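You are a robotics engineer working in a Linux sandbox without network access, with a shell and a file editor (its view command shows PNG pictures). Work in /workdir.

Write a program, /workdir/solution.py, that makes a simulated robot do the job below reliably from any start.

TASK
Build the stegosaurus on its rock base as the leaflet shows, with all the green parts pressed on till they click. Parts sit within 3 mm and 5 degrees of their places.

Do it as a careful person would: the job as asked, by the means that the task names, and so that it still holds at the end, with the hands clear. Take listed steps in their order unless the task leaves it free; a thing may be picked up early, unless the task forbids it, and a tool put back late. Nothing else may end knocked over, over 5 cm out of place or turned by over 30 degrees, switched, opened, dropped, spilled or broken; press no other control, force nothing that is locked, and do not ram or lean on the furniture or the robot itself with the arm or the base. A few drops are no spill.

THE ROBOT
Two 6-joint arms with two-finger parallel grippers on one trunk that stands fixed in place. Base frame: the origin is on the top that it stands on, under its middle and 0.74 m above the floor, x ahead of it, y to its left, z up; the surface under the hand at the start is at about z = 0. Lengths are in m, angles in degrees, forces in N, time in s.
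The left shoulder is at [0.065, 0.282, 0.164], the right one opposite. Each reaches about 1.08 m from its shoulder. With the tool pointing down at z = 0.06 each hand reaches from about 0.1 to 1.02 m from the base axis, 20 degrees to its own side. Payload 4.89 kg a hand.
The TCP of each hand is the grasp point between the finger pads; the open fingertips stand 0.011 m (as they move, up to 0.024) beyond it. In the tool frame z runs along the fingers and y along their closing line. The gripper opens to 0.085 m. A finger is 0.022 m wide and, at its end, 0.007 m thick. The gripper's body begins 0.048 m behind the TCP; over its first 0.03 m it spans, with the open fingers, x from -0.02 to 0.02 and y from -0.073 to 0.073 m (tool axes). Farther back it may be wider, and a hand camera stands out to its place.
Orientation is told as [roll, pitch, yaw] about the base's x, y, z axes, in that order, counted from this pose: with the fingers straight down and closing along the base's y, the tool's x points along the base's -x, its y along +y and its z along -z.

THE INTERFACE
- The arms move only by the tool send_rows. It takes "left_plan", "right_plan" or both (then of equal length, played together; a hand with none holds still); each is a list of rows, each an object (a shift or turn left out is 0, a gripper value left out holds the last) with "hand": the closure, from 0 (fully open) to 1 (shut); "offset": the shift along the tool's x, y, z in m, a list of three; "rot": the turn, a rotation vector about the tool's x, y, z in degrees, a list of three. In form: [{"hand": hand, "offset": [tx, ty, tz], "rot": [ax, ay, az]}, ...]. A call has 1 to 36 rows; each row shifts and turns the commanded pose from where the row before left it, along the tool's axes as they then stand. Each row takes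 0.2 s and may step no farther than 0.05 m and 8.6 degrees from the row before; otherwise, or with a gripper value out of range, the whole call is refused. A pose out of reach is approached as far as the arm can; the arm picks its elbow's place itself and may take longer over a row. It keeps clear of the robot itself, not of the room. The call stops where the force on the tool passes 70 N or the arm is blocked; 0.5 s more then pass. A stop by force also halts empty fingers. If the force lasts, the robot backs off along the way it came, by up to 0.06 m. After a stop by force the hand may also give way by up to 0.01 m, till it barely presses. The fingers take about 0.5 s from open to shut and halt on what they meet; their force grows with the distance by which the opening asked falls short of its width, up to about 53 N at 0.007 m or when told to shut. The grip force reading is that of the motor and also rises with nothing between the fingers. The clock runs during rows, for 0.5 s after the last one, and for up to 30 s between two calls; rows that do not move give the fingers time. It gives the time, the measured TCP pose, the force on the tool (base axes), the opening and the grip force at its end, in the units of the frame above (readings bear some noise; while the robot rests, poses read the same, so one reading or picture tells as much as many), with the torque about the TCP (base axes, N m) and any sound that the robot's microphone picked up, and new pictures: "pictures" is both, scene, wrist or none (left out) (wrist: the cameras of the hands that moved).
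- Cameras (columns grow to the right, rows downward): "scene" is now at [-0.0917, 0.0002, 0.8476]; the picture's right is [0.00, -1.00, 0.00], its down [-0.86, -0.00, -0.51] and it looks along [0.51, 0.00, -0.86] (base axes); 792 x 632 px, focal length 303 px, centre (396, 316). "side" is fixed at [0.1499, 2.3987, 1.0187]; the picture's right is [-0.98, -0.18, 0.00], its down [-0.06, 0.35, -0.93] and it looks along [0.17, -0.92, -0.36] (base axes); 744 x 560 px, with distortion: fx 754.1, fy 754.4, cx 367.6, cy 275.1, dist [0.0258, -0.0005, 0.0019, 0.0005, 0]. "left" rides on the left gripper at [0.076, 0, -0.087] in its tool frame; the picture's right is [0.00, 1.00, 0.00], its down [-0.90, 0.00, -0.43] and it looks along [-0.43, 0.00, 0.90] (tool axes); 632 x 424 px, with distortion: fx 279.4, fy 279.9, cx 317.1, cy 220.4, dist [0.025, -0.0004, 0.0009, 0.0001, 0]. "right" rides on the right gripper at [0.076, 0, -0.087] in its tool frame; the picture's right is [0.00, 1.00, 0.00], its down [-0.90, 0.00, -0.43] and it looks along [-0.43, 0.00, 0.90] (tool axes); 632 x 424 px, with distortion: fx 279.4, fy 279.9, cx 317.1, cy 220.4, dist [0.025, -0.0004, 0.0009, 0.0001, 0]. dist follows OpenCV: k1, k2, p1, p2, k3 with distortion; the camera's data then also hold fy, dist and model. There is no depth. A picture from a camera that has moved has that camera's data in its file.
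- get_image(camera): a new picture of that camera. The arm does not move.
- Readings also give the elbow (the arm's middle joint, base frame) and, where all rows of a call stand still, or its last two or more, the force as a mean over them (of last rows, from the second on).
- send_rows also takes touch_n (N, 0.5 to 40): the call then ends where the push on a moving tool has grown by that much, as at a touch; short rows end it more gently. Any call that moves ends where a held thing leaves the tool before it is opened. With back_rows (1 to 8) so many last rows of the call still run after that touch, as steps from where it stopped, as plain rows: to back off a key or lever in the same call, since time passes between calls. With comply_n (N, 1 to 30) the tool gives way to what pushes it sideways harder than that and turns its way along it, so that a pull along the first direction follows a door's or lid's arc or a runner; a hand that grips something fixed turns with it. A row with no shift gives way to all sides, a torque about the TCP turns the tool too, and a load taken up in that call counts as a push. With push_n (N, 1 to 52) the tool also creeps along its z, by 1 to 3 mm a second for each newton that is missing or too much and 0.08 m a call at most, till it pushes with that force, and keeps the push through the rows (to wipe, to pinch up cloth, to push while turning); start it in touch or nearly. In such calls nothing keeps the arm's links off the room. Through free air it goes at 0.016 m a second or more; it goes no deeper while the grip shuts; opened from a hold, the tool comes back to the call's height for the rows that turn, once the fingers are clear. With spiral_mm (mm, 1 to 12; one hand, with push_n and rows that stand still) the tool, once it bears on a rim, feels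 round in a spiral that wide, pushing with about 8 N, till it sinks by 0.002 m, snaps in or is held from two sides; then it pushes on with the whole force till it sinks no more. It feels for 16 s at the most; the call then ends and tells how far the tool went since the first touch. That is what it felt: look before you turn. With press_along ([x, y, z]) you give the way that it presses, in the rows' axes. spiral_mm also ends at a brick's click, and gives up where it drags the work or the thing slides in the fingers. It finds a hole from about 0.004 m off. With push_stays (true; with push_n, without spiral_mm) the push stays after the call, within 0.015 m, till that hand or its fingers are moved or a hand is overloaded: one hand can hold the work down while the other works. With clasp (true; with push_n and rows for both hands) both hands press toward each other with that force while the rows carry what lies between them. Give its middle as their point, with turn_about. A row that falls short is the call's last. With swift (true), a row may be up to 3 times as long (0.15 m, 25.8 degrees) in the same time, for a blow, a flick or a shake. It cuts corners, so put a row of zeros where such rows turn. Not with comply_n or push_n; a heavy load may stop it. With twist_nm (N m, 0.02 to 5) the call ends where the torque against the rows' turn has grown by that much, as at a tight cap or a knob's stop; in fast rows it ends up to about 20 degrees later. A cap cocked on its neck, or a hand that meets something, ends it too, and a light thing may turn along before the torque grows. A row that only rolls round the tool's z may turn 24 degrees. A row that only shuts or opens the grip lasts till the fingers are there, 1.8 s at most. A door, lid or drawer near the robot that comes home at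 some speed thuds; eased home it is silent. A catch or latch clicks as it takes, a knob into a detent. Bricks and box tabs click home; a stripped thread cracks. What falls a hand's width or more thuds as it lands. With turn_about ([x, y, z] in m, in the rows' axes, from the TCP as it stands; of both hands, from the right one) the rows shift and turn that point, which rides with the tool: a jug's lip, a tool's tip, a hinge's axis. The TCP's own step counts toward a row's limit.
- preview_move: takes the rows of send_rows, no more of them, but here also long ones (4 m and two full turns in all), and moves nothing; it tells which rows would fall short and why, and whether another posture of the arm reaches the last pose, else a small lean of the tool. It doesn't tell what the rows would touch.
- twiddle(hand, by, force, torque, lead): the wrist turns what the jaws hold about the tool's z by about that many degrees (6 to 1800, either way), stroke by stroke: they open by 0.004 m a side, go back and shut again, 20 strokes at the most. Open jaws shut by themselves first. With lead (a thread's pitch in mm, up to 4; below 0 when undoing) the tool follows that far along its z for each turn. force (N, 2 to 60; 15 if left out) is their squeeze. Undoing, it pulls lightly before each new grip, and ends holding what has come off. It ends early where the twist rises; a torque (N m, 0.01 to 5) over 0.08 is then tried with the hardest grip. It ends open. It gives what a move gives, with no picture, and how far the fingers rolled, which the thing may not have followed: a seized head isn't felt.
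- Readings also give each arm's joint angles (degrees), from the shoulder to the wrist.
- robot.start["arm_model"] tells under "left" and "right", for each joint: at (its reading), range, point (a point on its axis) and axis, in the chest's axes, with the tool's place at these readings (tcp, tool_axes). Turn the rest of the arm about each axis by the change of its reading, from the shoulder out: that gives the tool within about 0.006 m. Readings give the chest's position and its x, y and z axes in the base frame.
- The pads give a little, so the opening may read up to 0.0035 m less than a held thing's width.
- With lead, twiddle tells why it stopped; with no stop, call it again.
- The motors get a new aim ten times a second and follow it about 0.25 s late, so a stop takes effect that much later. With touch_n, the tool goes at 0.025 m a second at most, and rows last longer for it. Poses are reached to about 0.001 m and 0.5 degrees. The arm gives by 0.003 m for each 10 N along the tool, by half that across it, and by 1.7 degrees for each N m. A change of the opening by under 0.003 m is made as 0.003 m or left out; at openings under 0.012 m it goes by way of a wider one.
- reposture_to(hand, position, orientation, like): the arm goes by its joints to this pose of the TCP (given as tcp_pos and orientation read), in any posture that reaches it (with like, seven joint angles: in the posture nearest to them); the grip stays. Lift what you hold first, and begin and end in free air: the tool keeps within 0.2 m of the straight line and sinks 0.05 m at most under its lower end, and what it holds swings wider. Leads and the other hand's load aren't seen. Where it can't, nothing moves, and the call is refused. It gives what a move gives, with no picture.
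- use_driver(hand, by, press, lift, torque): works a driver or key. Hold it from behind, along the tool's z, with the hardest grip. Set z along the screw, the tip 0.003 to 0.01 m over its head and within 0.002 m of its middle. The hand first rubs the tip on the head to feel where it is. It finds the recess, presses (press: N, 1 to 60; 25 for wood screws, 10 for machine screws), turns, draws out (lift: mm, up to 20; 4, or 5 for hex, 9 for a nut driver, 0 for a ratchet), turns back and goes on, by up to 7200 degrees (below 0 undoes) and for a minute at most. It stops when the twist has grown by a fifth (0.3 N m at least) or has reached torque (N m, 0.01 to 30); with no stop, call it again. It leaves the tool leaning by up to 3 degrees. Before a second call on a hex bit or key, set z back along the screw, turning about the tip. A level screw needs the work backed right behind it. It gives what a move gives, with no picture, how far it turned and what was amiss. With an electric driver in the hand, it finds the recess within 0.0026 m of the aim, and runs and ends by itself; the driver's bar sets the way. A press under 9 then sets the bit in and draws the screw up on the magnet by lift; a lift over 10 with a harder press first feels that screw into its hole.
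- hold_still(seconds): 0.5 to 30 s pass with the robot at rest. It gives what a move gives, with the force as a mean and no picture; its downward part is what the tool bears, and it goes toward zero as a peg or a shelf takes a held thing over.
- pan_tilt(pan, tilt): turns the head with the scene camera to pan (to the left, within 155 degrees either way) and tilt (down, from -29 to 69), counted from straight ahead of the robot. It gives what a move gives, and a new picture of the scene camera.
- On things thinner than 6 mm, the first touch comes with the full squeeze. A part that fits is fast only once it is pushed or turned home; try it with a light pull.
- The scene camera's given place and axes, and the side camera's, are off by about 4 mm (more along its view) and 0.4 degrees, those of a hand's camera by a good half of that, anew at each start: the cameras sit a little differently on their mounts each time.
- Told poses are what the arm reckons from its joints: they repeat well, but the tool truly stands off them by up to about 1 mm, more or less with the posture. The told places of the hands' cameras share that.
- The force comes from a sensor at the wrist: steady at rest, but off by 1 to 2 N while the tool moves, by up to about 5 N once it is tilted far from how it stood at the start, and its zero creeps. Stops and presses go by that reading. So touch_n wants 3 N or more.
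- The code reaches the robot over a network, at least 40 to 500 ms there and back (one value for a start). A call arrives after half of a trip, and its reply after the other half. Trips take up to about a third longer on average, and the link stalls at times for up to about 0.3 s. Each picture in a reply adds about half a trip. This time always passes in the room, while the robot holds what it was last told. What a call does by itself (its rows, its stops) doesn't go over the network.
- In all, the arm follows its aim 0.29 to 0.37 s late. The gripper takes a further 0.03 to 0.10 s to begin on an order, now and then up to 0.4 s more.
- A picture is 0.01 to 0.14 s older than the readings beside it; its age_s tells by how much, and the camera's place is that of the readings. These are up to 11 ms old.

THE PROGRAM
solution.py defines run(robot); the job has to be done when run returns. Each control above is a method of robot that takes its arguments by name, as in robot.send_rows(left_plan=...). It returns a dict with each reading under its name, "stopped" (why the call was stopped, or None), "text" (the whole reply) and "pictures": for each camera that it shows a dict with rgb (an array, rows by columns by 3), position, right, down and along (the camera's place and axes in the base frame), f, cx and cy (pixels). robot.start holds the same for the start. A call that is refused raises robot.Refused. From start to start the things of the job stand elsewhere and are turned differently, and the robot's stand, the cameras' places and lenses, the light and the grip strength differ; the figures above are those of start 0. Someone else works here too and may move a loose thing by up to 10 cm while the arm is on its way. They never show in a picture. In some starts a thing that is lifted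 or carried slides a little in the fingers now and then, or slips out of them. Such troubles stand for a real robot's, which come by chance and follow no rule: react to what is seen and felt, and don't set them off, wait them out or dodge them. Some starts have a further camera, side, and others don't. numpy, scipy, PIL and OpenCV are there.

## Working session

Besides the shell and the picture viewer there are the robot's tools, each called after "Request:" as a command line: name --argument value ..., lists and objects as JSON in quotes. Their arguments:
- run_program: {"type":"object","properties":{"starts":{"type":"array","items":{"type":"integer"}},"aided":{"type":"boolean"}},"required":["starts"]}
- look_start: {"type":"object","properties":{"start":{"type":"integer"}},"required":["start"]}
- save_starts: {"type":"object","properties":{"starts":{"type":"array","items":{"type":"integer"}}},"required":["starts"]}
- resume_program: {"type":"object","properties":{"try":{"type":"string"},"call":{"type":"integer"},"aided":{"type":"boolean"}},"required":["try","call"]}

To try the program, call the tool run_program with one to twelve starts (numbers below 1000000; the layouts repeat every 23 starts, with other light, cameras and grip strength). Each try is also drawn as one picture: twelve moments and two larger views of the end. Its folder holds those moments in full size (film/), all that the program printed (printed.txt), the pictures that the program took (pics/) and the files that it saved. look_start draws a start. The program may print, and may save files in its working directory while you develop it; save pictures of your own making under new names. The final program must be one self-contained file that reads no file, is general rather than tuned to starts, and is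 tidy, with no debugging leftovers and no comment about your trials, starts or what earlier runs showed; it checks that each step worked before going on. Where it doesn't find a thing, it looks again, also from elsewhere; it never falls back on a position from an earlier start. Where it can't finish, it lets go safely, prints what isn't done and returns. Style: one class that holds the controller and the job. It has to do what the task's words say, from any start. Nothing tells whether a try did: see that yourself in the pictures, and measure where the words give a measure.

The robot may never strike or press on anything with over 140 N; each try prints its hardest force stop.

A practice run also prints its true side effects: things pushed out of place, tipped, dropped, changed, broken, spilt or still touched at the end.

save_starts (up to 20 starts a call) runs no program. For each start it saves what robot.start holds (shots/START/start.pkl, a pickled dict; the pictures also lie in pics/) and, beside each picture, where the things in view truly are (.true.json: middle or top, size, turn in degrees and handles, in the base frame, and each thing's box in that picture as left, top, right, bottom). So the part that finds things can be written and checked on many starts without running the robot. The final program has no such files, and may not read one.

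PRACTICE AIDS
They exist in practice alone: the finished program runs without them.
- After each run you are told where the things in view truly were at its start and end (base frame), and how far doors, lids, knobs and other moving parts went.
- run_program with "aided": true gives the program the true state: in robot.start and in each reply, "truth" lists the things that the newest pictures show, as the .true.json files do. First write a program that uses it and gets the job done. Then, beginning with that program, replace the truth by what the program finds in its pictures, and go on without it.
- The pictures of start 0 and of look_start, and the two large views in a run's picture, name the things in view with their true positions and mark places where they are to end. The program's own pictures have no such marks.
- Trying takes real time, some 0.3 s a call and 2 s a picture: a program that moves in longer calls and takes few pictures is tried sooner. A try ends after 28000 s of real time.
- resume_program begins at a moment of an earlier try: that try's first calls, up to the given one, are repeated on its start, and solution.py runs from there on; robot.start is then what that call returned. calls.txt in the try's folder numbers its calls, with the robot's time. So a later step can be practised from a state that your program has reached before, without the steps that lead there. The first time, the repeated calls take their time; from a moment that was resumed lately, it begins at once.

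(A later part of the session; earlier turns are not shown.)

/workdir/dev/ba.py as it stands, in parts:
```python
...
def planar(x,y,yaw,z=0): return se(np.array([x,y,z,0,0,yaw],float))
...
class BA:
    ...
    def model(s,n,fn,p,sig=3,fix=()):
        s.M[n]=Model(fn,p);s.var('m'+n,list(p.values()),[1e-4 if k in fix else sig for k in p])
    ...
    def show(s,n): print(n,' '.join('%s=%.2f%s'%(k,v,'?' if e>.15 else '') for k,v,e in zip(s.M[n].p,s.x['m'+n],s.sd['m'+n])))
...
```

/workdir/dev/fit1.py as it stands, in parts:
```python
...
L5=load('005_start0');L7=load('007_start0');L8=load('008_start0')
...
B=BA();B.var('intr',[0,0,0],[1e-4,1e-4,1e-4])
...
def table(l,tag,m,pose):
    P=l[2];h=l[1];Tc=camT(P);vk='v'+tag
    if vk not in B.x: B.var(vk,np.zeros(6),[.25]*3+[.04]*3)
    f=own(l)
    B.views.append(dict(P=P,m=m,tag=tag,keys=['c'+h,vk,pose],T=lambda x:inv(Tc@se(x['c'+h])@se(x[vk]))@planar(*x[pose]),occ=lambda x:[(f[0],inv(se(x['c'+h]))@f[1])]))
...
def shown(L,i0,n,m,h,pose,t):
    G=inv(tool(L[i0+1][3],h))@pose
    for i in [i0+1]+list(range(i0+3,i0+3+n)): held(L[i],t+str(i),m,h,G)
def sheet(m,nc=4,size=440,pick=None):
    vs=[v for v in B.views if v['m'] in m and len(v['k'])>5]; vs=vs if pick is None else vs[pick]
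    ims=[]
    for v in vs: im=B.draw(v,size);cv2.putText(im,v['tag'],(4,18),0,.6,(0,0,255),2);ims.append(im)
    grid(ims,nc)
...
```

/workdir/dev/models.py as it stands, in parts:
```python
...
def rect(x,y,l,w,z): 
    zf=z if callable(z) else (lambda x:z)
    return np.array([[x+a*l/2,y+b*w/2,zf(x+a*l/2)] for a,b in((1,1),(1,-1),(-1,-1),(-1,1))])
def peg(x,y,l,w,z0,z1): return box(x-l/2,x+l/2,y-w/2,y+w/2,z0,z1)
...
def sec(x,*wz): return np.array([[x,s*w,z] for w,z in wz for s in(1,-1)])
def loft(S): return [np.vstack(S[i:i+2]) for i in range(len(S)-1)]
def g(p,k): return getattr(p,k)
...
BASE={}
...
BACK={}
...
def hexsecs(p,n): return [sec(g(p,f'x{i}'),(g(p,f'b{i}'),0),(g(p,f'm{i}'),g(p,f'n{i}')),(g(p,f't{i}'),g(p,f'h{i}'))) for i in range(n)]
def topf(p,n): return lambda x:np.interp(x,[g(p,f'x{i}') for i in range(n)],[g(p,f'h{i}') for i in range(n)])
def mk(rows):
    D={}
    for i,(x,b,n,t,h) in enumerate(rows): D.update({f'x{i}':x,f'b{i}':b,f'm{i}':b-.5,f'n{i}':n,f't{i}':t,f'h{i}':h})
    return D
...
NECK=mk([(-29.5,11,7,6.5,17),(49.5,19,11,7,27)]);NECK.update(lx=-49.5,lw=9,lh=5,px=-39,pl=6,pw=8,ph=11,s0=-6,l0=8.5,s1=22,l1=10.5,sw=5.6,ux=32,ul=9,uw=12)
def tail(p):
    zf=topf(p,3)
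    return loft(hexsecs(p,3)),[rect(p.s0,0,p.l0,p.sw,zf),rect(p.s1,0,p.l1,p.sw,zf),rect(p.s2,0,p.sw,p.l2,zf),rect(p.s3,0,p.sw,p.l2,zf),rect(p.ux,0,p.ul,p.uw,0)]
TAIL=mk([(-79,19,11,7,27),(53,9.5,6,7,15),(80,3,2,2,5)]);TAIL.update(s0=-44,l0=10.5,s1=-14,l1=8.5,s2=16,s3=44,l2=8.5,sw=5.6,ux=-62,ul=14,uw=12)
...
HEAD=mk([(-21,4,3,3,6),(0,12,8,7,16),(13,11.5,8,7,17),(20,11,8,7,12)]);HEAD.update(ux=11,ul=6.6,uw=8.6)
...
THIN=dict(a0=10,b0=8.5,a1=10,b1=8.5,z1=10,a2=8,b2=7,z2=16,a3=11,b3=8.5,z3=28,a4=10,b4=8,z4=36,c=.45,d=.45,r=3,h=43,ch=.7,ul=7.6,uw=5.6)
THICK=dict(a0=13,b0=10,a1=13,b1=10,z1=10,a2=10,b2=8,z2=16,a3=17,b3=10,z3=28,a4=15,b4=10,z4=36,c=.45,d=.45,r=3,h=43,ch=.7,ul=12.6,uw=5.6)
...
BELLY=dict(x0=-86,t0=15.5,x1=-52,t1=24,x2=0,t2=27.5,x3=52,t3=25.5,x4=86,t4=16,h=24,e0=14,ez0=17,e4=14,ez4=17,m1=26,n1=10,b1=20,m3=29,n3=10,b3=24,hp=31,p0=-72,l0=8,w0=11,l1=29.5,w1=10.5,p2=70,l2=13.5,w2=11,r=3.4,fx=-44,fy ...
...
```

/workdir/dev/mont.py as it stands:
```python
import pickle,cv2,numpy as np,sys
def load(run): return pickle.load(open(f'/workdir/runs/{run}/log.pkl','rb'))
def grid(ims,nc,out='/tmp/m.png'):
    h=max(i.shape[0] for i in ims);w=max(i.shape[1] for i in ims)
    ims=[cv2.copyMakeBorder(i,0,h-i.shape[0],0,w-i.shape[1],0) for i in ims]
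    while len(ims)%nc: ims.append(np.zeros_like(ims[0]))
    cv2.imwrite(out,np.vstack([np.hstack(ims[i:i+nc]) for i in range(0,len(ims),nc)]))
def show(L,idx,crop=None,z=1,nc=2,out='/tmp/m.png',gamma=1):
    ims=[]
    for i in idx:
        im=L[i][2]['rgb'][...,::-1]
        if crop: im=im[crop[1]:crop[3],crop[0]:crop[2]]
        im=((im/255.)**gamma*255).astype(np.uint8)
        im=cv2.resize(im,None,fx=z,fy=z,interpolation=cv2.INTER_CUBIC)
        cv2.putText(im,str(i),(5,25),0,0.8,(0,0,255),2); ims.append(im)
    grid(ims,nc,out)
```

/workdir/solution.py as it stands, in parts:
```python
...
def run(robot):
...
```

```bash
cd /workdir
cat > dev/fit2.py <<'E'
from fit1 import *
L9=load('009_start0')
B.model('base',base,BASE);B.sig['mbase'][16:18]=0.05;B.var('base',[513.6,-71.7,68.7],[2,2,1])
for i in(0,10,16): table(L5[i],'a%d'%i,'base','base')
for i,l in enumerate(L9):
    if l[0]=='base': table(l,'d%d'%i,'base','base')
B.run([8,6],frozen=lambda k:k[0]=='m');B.run([6,4,3,2,2,1.5,1.5]);B.show('base');print(B.x['base'],B.x['cright'],B.sd['cright'])
print(np.std([B.x['v'+v['tag']] for v in B.views],0))
B.sig['intr'][:]=3;B.run([1.5,1.5]);print('intr',B.x['intr'],B.sd['intr']);B.show('base');print(B.x['base'],B.x['cright'],B.sd['cright'])
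print(np.std([B.x['v'+v['tag']] for v in B.views],0))
sheet(['base'],3,600,slice(3,24,4))
E
cd dev; time python3 fit2.py
```

```text
n 10661 mad px 0.9995156815727254 out 0.36535034236938374
n 11883 mad px 0.14433862962625982 out 0.017503997307077336
base x0=-98.01? y0=27.91 x1=-46.78? y1=54.01 x2=64.89? y2=52.18 x3=104.00? y3=23.27 x4=100.28? y4=-32.55 x5=55.58? y5=-57.68 x6=-79.34? y6=-55.88 x7=-102.65? y7=-18.65 sx=1.08 sy=1.08 ox=0.03 oy=0.01 h=14.09 h0=6.02 hp=19.85 fx=-45.26? fy=13.52 fl=7.97 fw=5.95 rx=44.86? ry=19.04 rl=14.00 rw=5.94 qx=-0.22? qy=-46.02 ql=44.29 qw=5.32
[513.52 -71.98  68.78] [-1.11 -1.59 -0.28 -0.23  0.21 -0.1 ] [0.09 0.08 0.23 0.02 0.03 0.04]
[0.1  0.1  0.1  0.01 0.01 0.02]
n 11884 mad px 0.14143120176418075 out 0.016324469875462808
intr [-0.18 -0.36 -0.4 ] [0.35 0.11 0.23]
base x0=-98.01? y0=27.93 x1=-46.76? y1=54.03 x2=64.91? y2=52.17 x3=104.00? y3=23.27 x4=100.28? y4=-32.55 x5=55.59? y5=-57.70 x6=-79.36? y6=-55.90 x7=-102.67? y7=-18.65 sx=1.08 sy=1.08 ox=0.03 oy=0.01 h=14.11 h0=6.03 hp=19.90 fx=-45.26? fy=13.52 fl=7.98 fw=5.96 rx=44.85? ry=19.04 rl=13.99 rw=5.96 qx=-0.22? qy=-46.03 ql=44.29 qw=5.33
[513.52 -71.98  68.79] [-1.21 -1.61 -0.19 -0.16  0.19 -0.11] [0.1  0.09 0.26 0.04 0.03 0.04]
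[0.1  0.09 0.1  0.01 0.01 0.02]
real	0m10.367s
user	0m14.816s
sys	0m0.444s
```

View /tmp/m.png

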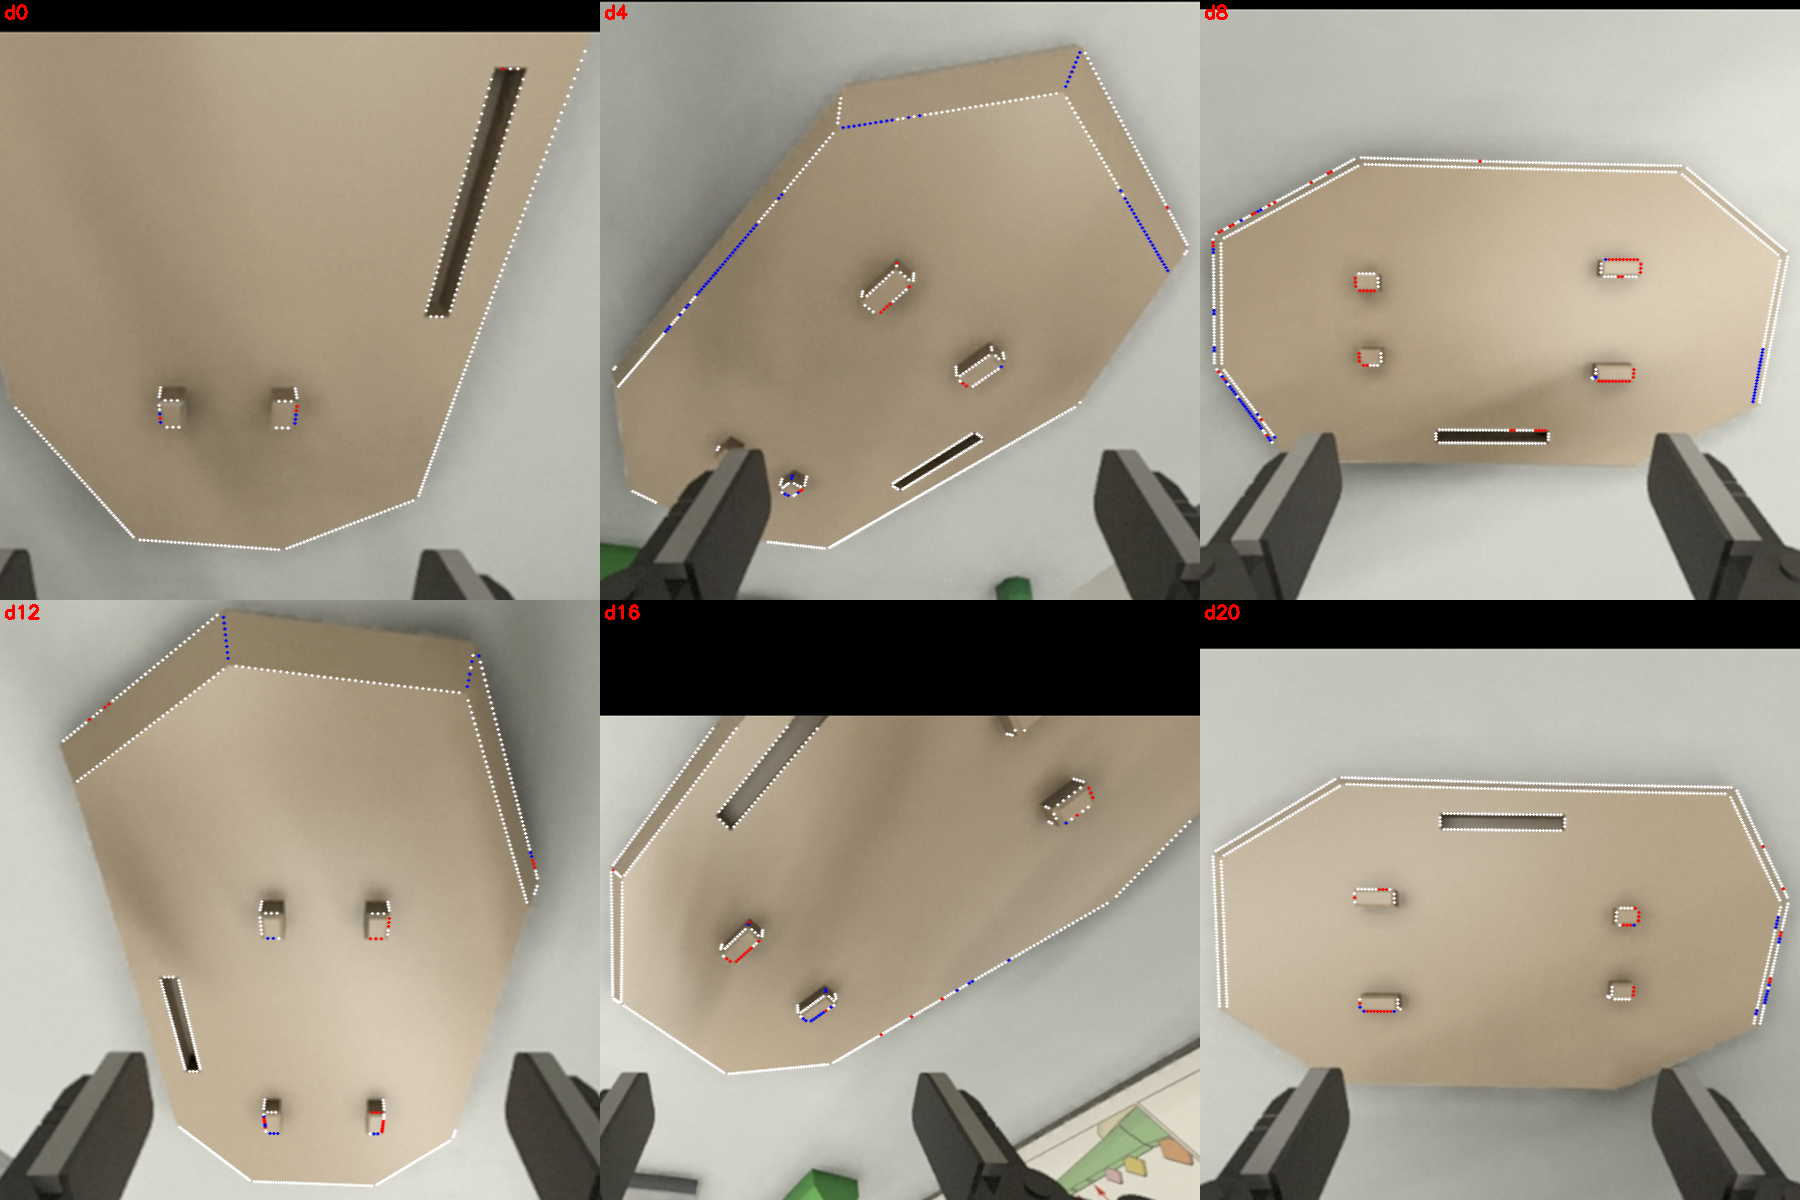

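```bash
cd /workdir/dev
cat > fit3.py <<'E'
from fit1 import *
import os,json
L9=load('009_start0')
B.var('intr',[0,-.5,-.5],1e-4)
B.var('cright',[-1.21,-1.61,-.19,-.16,.19,-.11],[.1]*3+[.03]*3)
ST=pickle.load(open('state.pkl','rb')) if os.path.exists('state.pkl') else {}
def go(names,fresh=()):
    for k in B.x:
        if k in ST and not any(k in('m'+f,'g'+f,f) or any(v['m']==f and k=='v'+v['tag'] for v in B.views) for f in fresh) and len(ST[k])==len(B.x[k]) and k!='intr': B.x[k]=ST[k].copy()
    if fresh: B.run([12,10,8,6],frozen=lambda k:k[0]=='m')
    B.run([6,5,4,3,3,2,2,1.5,1.5] if fresh else [3,2,2,1.5,1.5])
    for n in names: B.show(n)
    print({k:v for k,v in B.x.items() if k[0] in 'cg' or k[0] not in 'mvi'})
    ST.update(B.x);pickle.dump(ST,open('state.pkl','wb'))
def tab(m,pose,ix,key=None):
    key=key or m;B.var(key,pose,[3,3,3])
    for L,t,I in ix:
        for i in I: table(L[i],t+str(i),m,key)
def idx(n): return [i for i,l in enumerate(L9) if l[0]==n]
def add(n):
    if n=='back':
        B.model(n,back,BACK);tab(n,[450,-283,97],[(L5,'a',(2,7,12,18)),(L9,'d',idx(n))]);shown(L7,0,6,n,'right',planar(450,-283,97),'b')
    if n=='neck':
        B.model(n,neck,NECK,fix=['x1']);tab(n,[255,-244,86],[(L5,'a',(5,15,21)),(L9,'d',idx(n))]);shown(L8,20,6,n,'right',planar(255,-244,86),'c')
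    if n=='tail':
        B.model(n,tail,TAIL,fix=['x0']);tab(n,[424,200,88],[(L5,'a',(29,34)),(L9,'d',idx(n))]);shown(L8,30,6,n,'left',planar(424,200,88),'c')
    if n=='head':
        B.model(n,head,HEAD,fix=['x3']);tab(n,[313,-442,98],[(L5,'a',(4,9)),(L9,'d',idx(n))]);shown(L8,10,6,n,'right',planar(313,-442,98),'c')
    if n=='thin':
        B.model(n,leg,THIN);tab(n,[652,-187,89],[(L9,'d',idx(n))]);shown(L7,10,6,n,'right',planar(652,-187,89),'b')
    if n=='thick':
        B.model(n,leg,THICK);tab(n,[510,-467,90],[(L9,'d',idx(n))]);shown(L8,0,6,n,'right',planar(510,-467,90),'c')
    if n=='belly':
        B.model(n,belly,BELLY);tab(n,[529,-340,89],[(L9,'d',idx(n))]);shown(L8,89,6,n,'right',planar(529,-340,89),'c')
if __name__=='__main__':
    names=sys.argv[1].split(',');fresh=sys.argv[2].split(',') if len(sys.argv)>2 else ()
    for n in names: add(n)
    go(names,fresh)
    sheet(names,6,310)
E
time python3 fit3.py back,neck back,neck
```

```text
n 8537 mad px 0.5769025969123174 out 0.1979618132833548
n 8839 mad px 0.16761173902046983 out 0.01153976694196176
back x0=-54.97 b0=20.00 m0=18.14 n0=12.14 t0=7.02 h0=27.02 x1=-18.73? b1=26.00 m1=24.09 n1=17.02 t1=7.03 h1=37.04 x2=19.05? b2=25.98 m2=24.33 n2=17.39 t2=7.02 h2=36.99 x3=55.01 b3=19.96 m3=18.04 n3=12.01 t3=7.02 h3=26.97 s0=-37.97 s1=0.12 s2=38.07 l0=13.29 l1=16.25 sw=5.16 ul=30.49 uw=12.42
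neck x0=-27.01 b0=10.99 m0=11.02 n0=9.95 t0=6.01 h0=16.93 x1=49.50 b1=18.99 m1=18.04 n1=11.98 t1=7.05 h1=27.00 lx=-48.78 lw=8.95 lh=4.67 px=-37.91 pl=6.02 pw=9.02 ph=10.94 s0=-4.92 l0=8.21 s1=23.12 l1=10.14? sw=5.08 ux=34.99 ul=8.55 uw=12.51
{'cleft': array([-2.48, -0.84,  0.02, -0.1 ,  0.11, -0.15]), 'cright': array([-1.27, -1.62, -0.2 , -0.14,  0.18, -0.12]), 'back': array([ 448.9 , -283.96,   96.68]), 'gback': array([-0.17,  1.24, -0.11,  0.13,  0.02, -0.16]), 'neck': array([ 254.54, -245.13,   85.48]), 'gneck': array([-0.46,  0.72,  0.25,  0.08,  0.17, -0.44])}
real	0m9.253s
user	0m13.702s
sys	0m0.276s
```

View /tmp/m.png

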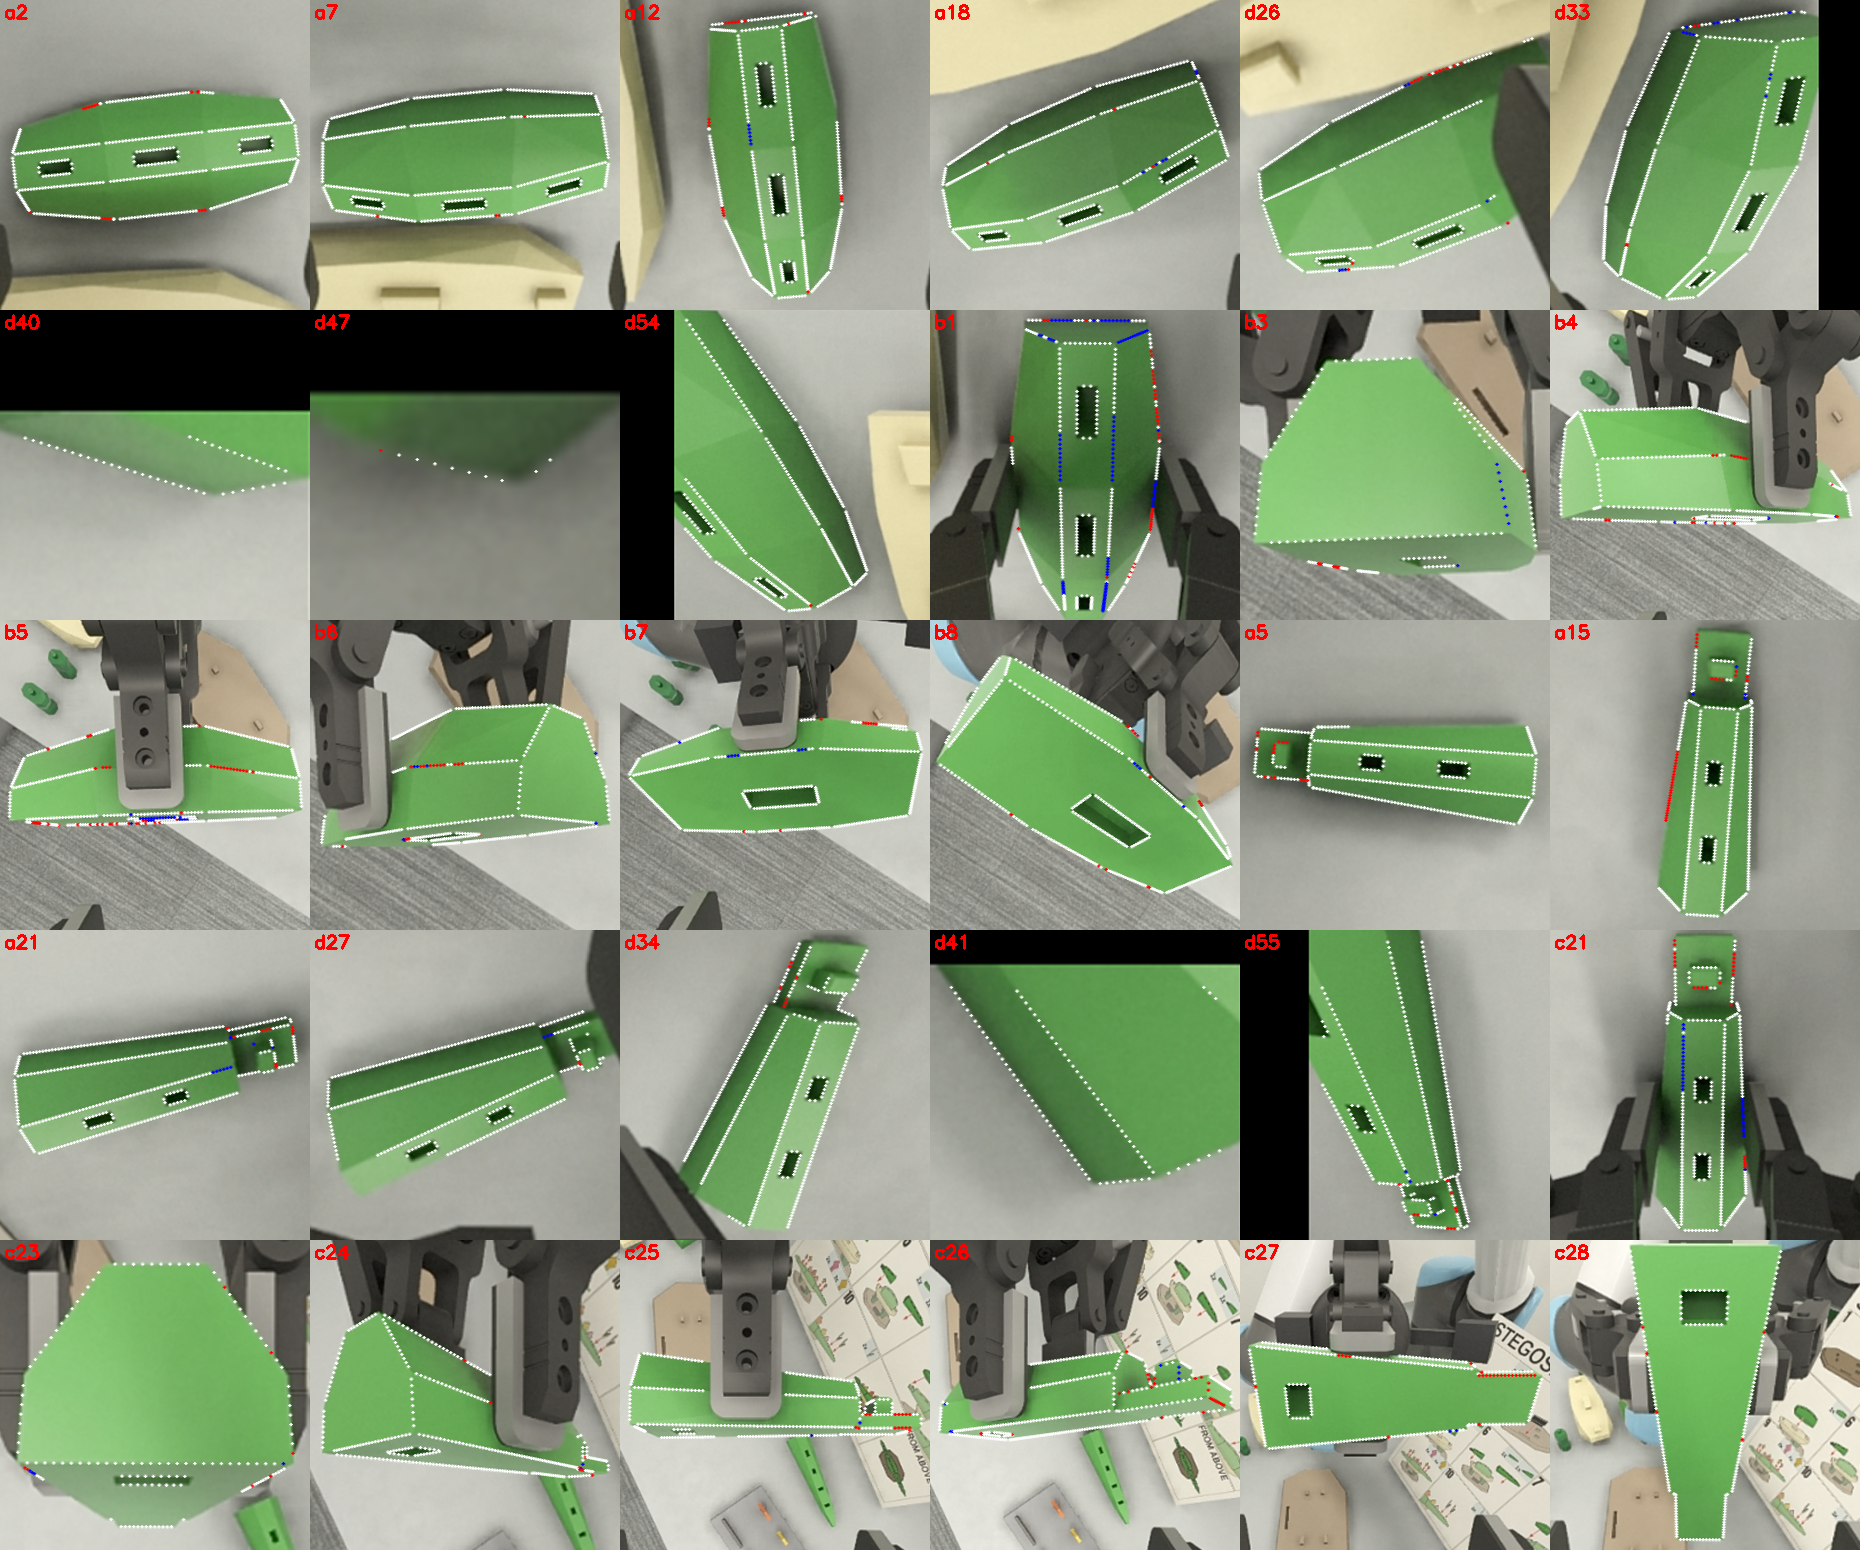

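```bash
cd /workdir/dev; cat >> models.py <<'E'
def back(p):
    S=[]
    for i in range(4):
        s=sec(g(p,f'x{i}'),(g(p,f'b{i}'),0),(g(p,f'm{i}'),g(p,f'n{i}')),(g(p,f't{i}'),g(p,f'h{i}')))
        if i in(1,2): s[:2,0]=(2*i-3)*p.xb;s[2:4,0]=(2*i-3)*p.xm
        S.append(s)
    zf=lambda x:np.interp(x,[g(p,f'x{i}') for i in range(4)],[g(p,f'h{i}') for i in range(4)])
    return [np.vstack(S)],[rect(p.s0,0,p.l0,p.sw,zf),rect(p.s1,0,p.l1,p.sw,zf),rect(p.s2,0,p.l0,p.sw,zf),rect(0,0,p.ul,p.uw,0)]
BACK.update(xb=21,xm=21)
def neck(p):
    zf=topf(p,2)
    return loft(hexsecs(p,2))+[np.vstack([sec(p.lx,(p.lw,0),(p.lw,p.lh)),sec(p.x0+1,(p.lw1,0),(p.lw1,p.lh1))]),peg(p.px,0,p.pl,p.pw,p.lh-1,p.ph)],[rect(p.s0,0,p.l0,p.sw,zf),rect(p.s1,0,p.l1,p.sw,zf),rect(p.ux,0,p.ul,p.uw,0)]
NECK.update(lw1=9,lh1=5,x0=-27,n0=10,s0=-5,s1=23,ux=35,px=-38)
E
python3 fit3.py back,neck back,neck; python3 fit3.py tail,head,thin,thick tail,head,thin,thick; python3 - <<'E'
import cv2
im=cv2.imread('/tmp/m.png');print(im.shape)
cv2.imwrite('/tmp/m.png',cv2.resize(im,None,fx=.85,fy=.85,interpolation=cv2.INTER_AREA))
E
```

```text
n 8901 mad px 0.5518598282774538 out 0.18851814402876083
n 8862 mad px 0.14959279698277667 out 0.009252990295644324
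back x0=-54.97 b0=19.94 m0=17.99 n0=11.99 t0=7.01 h0=27.01 x1=-18.03? b1=25.97 m1=24.09 n1=17.00 t1=7.03 h1=37.00 x2=18.02? b2=25.95 m2=24.02 n2=16.98 t2=7.03 h2=37.03 x3=55.01 b3=19.97 m3=18.02 n3=11.99 t3=7.02 h3=27.00 s0=-37.95 s1=0.12 s2=38.13 l0=13.29 l1=16.22 sw=5.17 ul=30.48 uw=12.44 xb=19.95? xm=21.84?
neck x0=-27.00 b0=10.98 m0=11.02 n0=9.95 t0=6.02 h0=16.93 x1=49.50 b1=18.99 m1=18.04 n1=11.98 t1=7.05 h1=27.00 lx=-48.74 lw=8.93 lh=4.73 px=-37.91 pl=6.02 pw=9.01 ph=10.95 s0=-4.91 l0=8.22 s1=23.12 l1=10.13? sw=5.08 ux=35.00 ul=8.55 uw=12.50 lw1=8.99 lh1=4.56
{'cleft': array([-2.43, -0.85,  0.04, -0.1 ,  0.09, -0.16]), 'cright': array([-1.27, -1.64, -0.19, -0.14,  0.18, -0.12]), 'back': array([ 448.88, -283.97,   96.68]), 'gback': array([-0.18,  1.27, -0.11,  0.11,  0.02, -0.19]), 'neck': array([ 254.55, -245.14,   85.48]), 'gneck': array([-0.47,  0.72,  0.26,  0.09,  0.17, -0.44])}
n 9566 mad px 0.6666947236493967 out 0.31706042232908216
n 9120 mad px 0.1525646222161089 out 0.025767543859649123
tail x0=-79.00 b0=18.95 m0=18.01 n0=12.05 t0=7.03 h0=27.11 x1=47.83? b1=9.75 m1=9.84 n1=7.14? t1=6.83 h1=15.51 x2=77.70? b2=2.84 m2=2.50? n2=2.00? t2=2.04 h2=7.09 s0=-48.46 l0=10.49 s1=-18.44 l1=8.42 s2=11.63? s3=39.68? l2=8.38 sw=5.43 ux=-64.63 ul=14.32 uw=12.24
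head x0=-24.37 b0=4.64 m0=3.50? n0=3.00? t0=3.81 h0=9.47 x1=-1.45 b1=12.03 m1=12.21 n1=12.05 t1=6.02 h1=19.89 x2=16.56 b2=11.13 m2=11.08 n2=11.78? t2=6.06 h2=19.83 x3=20.00 b3=11.04 m3=10.98 n3=11.83 t3=7.05? h3=11.84 ux=10.50 ul=6.52 uw=9.56
thin a0=10.97 b0=8.47 a1=10.94 b1=8.48 z1=10.10 a2=8.96 b2=7.51 z2=16.03 a3=11.00 b3=8.53 z3=29.03 a4=9.00 b4=8.50 z4=35.93 c=0.55 d=0.50 r=3.11 h=42.92 ch=0.91 ul=8.39 uw=6.43
thick a0=13.00 b0=9.99 a1=13.00 b1=10.01 z1=9.98 a2=11.03 b2=9.00 z2=15.99 a3=16.98 b3=10.03 z3=28.99 a4=15.04 b4=10.05 z4=35.95 c=0.55 d=0.50 r=3.11 h=42.84 ch=0.98 ul=14.49 uw=6.53
{'cleft': array([-3.07, -0.34, -0.55, -0.18,  0.1 , -0.08]), 'cright': array([-1.23, -1.65, -0.15, -0.15,  0.18, -0.12]), 'tail': array([424.96, 201.2 ,  87.46]), 'gtail': array([ 0.45, -1.29, -0.04,  0.39, -0.13, -0.07]), 'head': array([ 311.77, -439.65,   97.75]), 'ghead': array([ 3.27, -0.11, -1.67, -0.18, -0.05, -0.26]), 'thin': array([ 651.51, -187.35,   89.05]), 'gthin': array([ 0.48,  1.19, -0.51,  0.02, -0.07, -0.05]), 'thick': array([ 509.29, -467.41,   90.05]), 'gthick': array([ 0.83,  0.23, -0.54,  0.02, -0.41, -0.11])}
(2480, 1860, 3)
```

View /tmp/m.png

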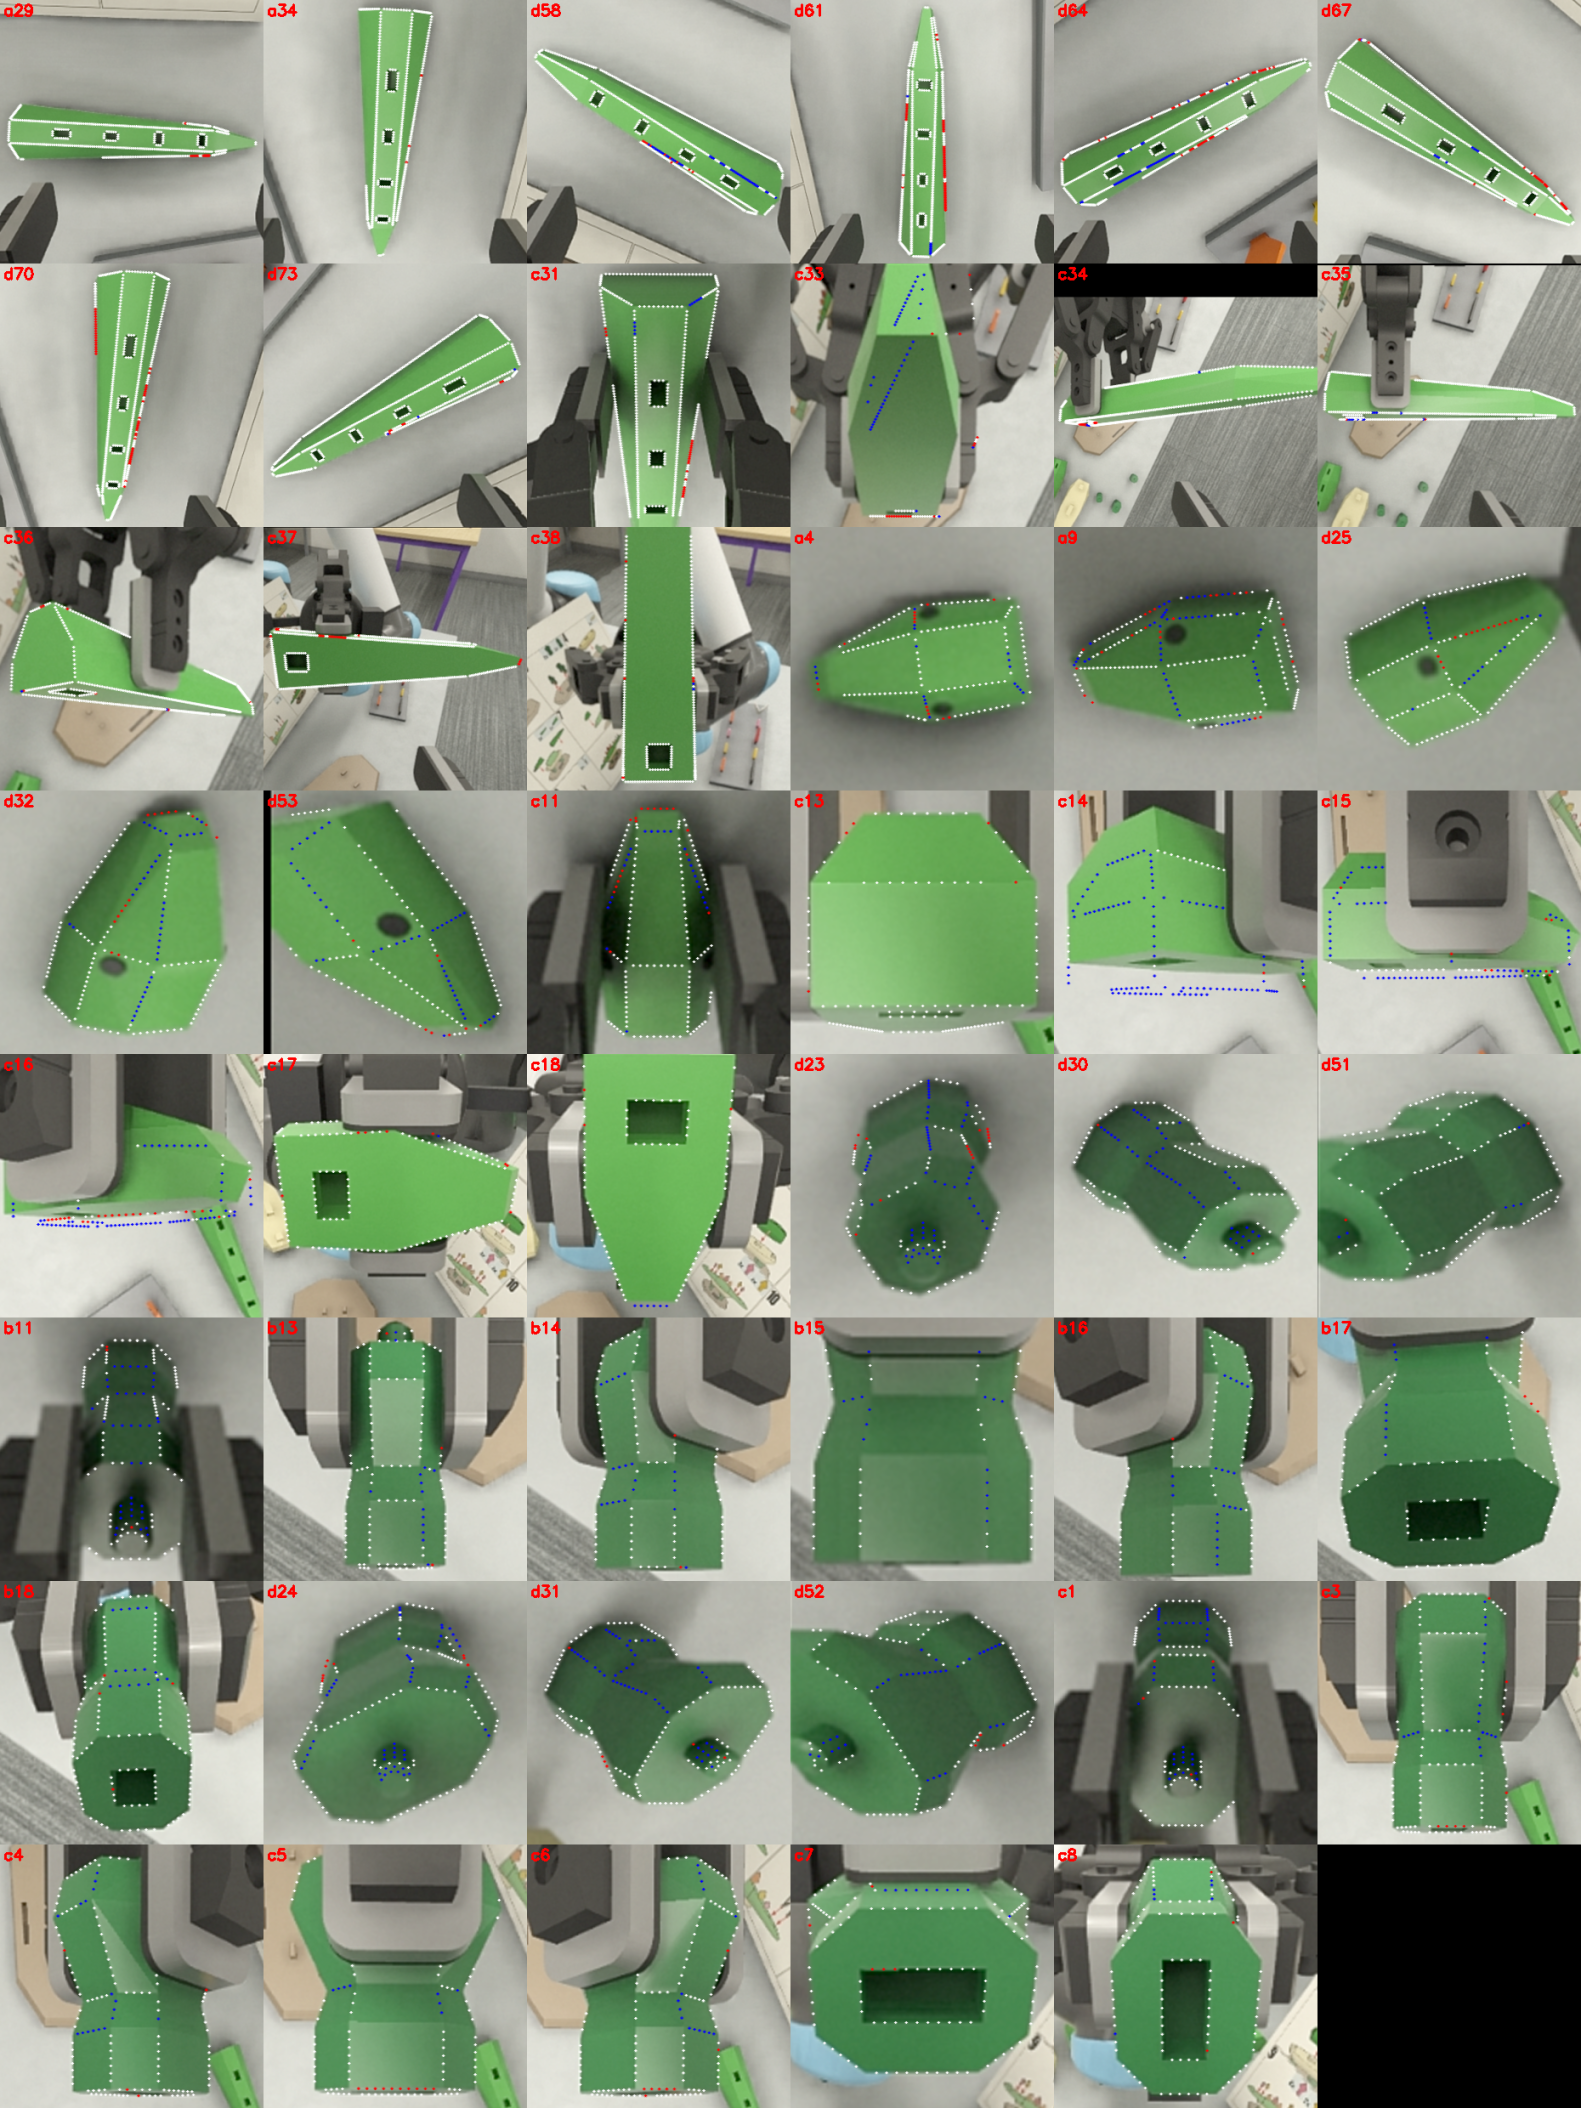

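```bash
cd /workdir/dev
cat >> models.py <<'E'
def head(p):
    S=hexsecs(p,3)
    S[0][:2,0]=p.xb;S[0][4:,0]=p.xt;S[1][:2,0]=p.x1b;S[1][4:,0]=p.x1t;S[2][4:,0]=p.x2t
    return [np.vstack(S)],[rect(p.ux,0,p.ul,p.uw,0)]
HEAD=mk([(-26,5,5,4,10),(-1.5,12,12,6,20),(20,11,12,6,20)]);HEAD.update(m0=5,m1=12,m2=11,xb=-24,xt=-24,x1b=-1.5,x1t=-1.5,x2t=16.5,ux=10.5,ul=6.5,uw=9.5)
def tail(p):
    zf=topf(p,3);S=hexsecs(p,3);S[1][:2,0]=p.x1b;S[1][2:4,0]=p.x1m;S[2][:2,0]=p.x2b;S[2][2:4,0]=p.x2m
    return [np.vstack(S)],[rect(p.s0,0,p.l0,p.sw,zf),rect(p.s1,0,p.l1,p.sw,zf),rect(p.s2,0,p.sw,p.l2,zf),rect(p.s3,0,p.sw,p.l2,zf),rect(p.ux,0,p.ul,p.uw,0)]
TAIL=mk([(-79,19,12,7,27),(47.8,10,7,6.8,15.5),(77.7,3,4,2,7)]);TAIL.update(m0=18,m1=10,m2=3,x1b=47.8,x1m=47.8,x2b=77.7,x2m=77.7,s0=-48.5,l0=10.5,s1=-18.5,l1=8.5,s2=11.5,s3=39.5,l2=8.5,sw=5.5,ux=-64.5,ul=14.5,uw=12.5)
E
python3 - <<'E'
s=open('fit3.py').read()
s=s.replace("B.model(n,head,HEAD,fix=['x3']);tab(n,[313,-442,98],[(L5,'a',(4,9)),(L9,'d',idx(n))]);shown(L8,10,6,n,'right',planar(313,-442,98),'c')","B.model(n,head,HEAD,fix=['x2']);tab(n,[311.8,-439.6,97.7],[(L5,'a',(4,9)),(L9,'d',idx(n))]);shown(L8,10,6,n,'right',planar(312.5,-438.8,98,1),'c')")
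s=s.replace("tab(n,[424,200,88],[(L5,'a',(29,34)),(L9,'d',idx(n))]);shown(L8,30,6,n,'left',planar(424,200,88),'c')","tab(n,[425,201.2,87.5],[(L5,'a',(29,34)),(L9,'d',idx(n))]);shown(L8,30,6,n,'left',planar(425,200.4,88),'c');B.views[:]=[v for v in B.views if v['tag']!='c33']")
s=s.replace("    sheet(names,6,310)","    sheet(sys.argv[3].split(',') if len(sys.argv)>3 else names,7,260)")
open('fit3.py','w').write(s)
E
python3 fit3.py tail,head,belly tail,head,belly head,belly
```

```text
n 12562 mad px 0.46762003084708875 out 0.2829167330042987
n 11749 mad px 0.17085694058306272 out 0.03200272363605413
tail x0=-79.00 b0=18.92 m0=17.96 n0=12.10 t0=7.02 h0=27.06 x1=47.74? b1=9.72 m1=9.93 n1=6.69? t1=6.81 h1=15.48 x2=77.40? b2=2.82 m2=2.99? n2=3.99? t2=2.03 h2=7.10 x1b=47.65? x1m=47.42? x2b=77.52? x2m=77.00? s0=-48.52 l0=10.48 s1=-18.54 l1=8.40 s2=11.46? s3=39.47? l2=8.37 sw=5.42 ux=-64.65 ul=14.31 uw=12.22
head x0=-26.47 b0=5.00 m0=4.06 n0=5.03 t0=4.03 h0=11.03 x1=-0.29? b1=12.03 m1=12.31 n1=12.14 t1=6.03 h1=19.89 x2=20.00 b2=11.01 m2=10.95 n2=11.93 t2=6.07 h2=19.96 xb=-23.47 xt=-21.48 x1b=-1.63? x1t=-1.40 x2t=16.57 ux=10.46 ul=6.53 uw=9.59
belly x0=-86.09 t0=14.93 x1=-53.19 t1=21.74 x2=0.78? t2=27.22 x3=54.70 t3=23.64 x4=86.13 t4=16.06 h=24.03 e0=14.29 ez0=15.18 e4=15.99 ez4=14.90 m1=25.15 n1=9.57? b1=22.04 m3=29.17 n3=11.97 b3=27.75 hp=29.95 p0=-70.99 l0=8.03 w0=12.14 l1=30.11 w1=12.14 p2=71.11 l2=14.17 w2=12.14 r=3.80 fx=-45.01? fy=13.52 rx=44.67? ry=19.25
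{'cleft': array([-3.06, -0.43, -0.26, -0.2 ,  0.1 , -0.11]), 'cright': array([-1.23, -1.65, -0.16, -0.14,  0.21, -0.12]), 'tail': array([424.99, 201.34,  87.49]), 'gtail': array([ 0.02, -0.72, -0.21,  0.4 , -0.09, -0.12]), 'head': array([ 311.71, -439.63,   97.78]), 'ghead': array([ 0.42,  0.78, -1.41,  0.06, -0.05, -0.19]), 'belly': array([ 528.56, -340.45,   89.23]), 'gbelly': array([ 0.36,  0.84,  0.1 , -0.03,  0.11,  0.32])}
```

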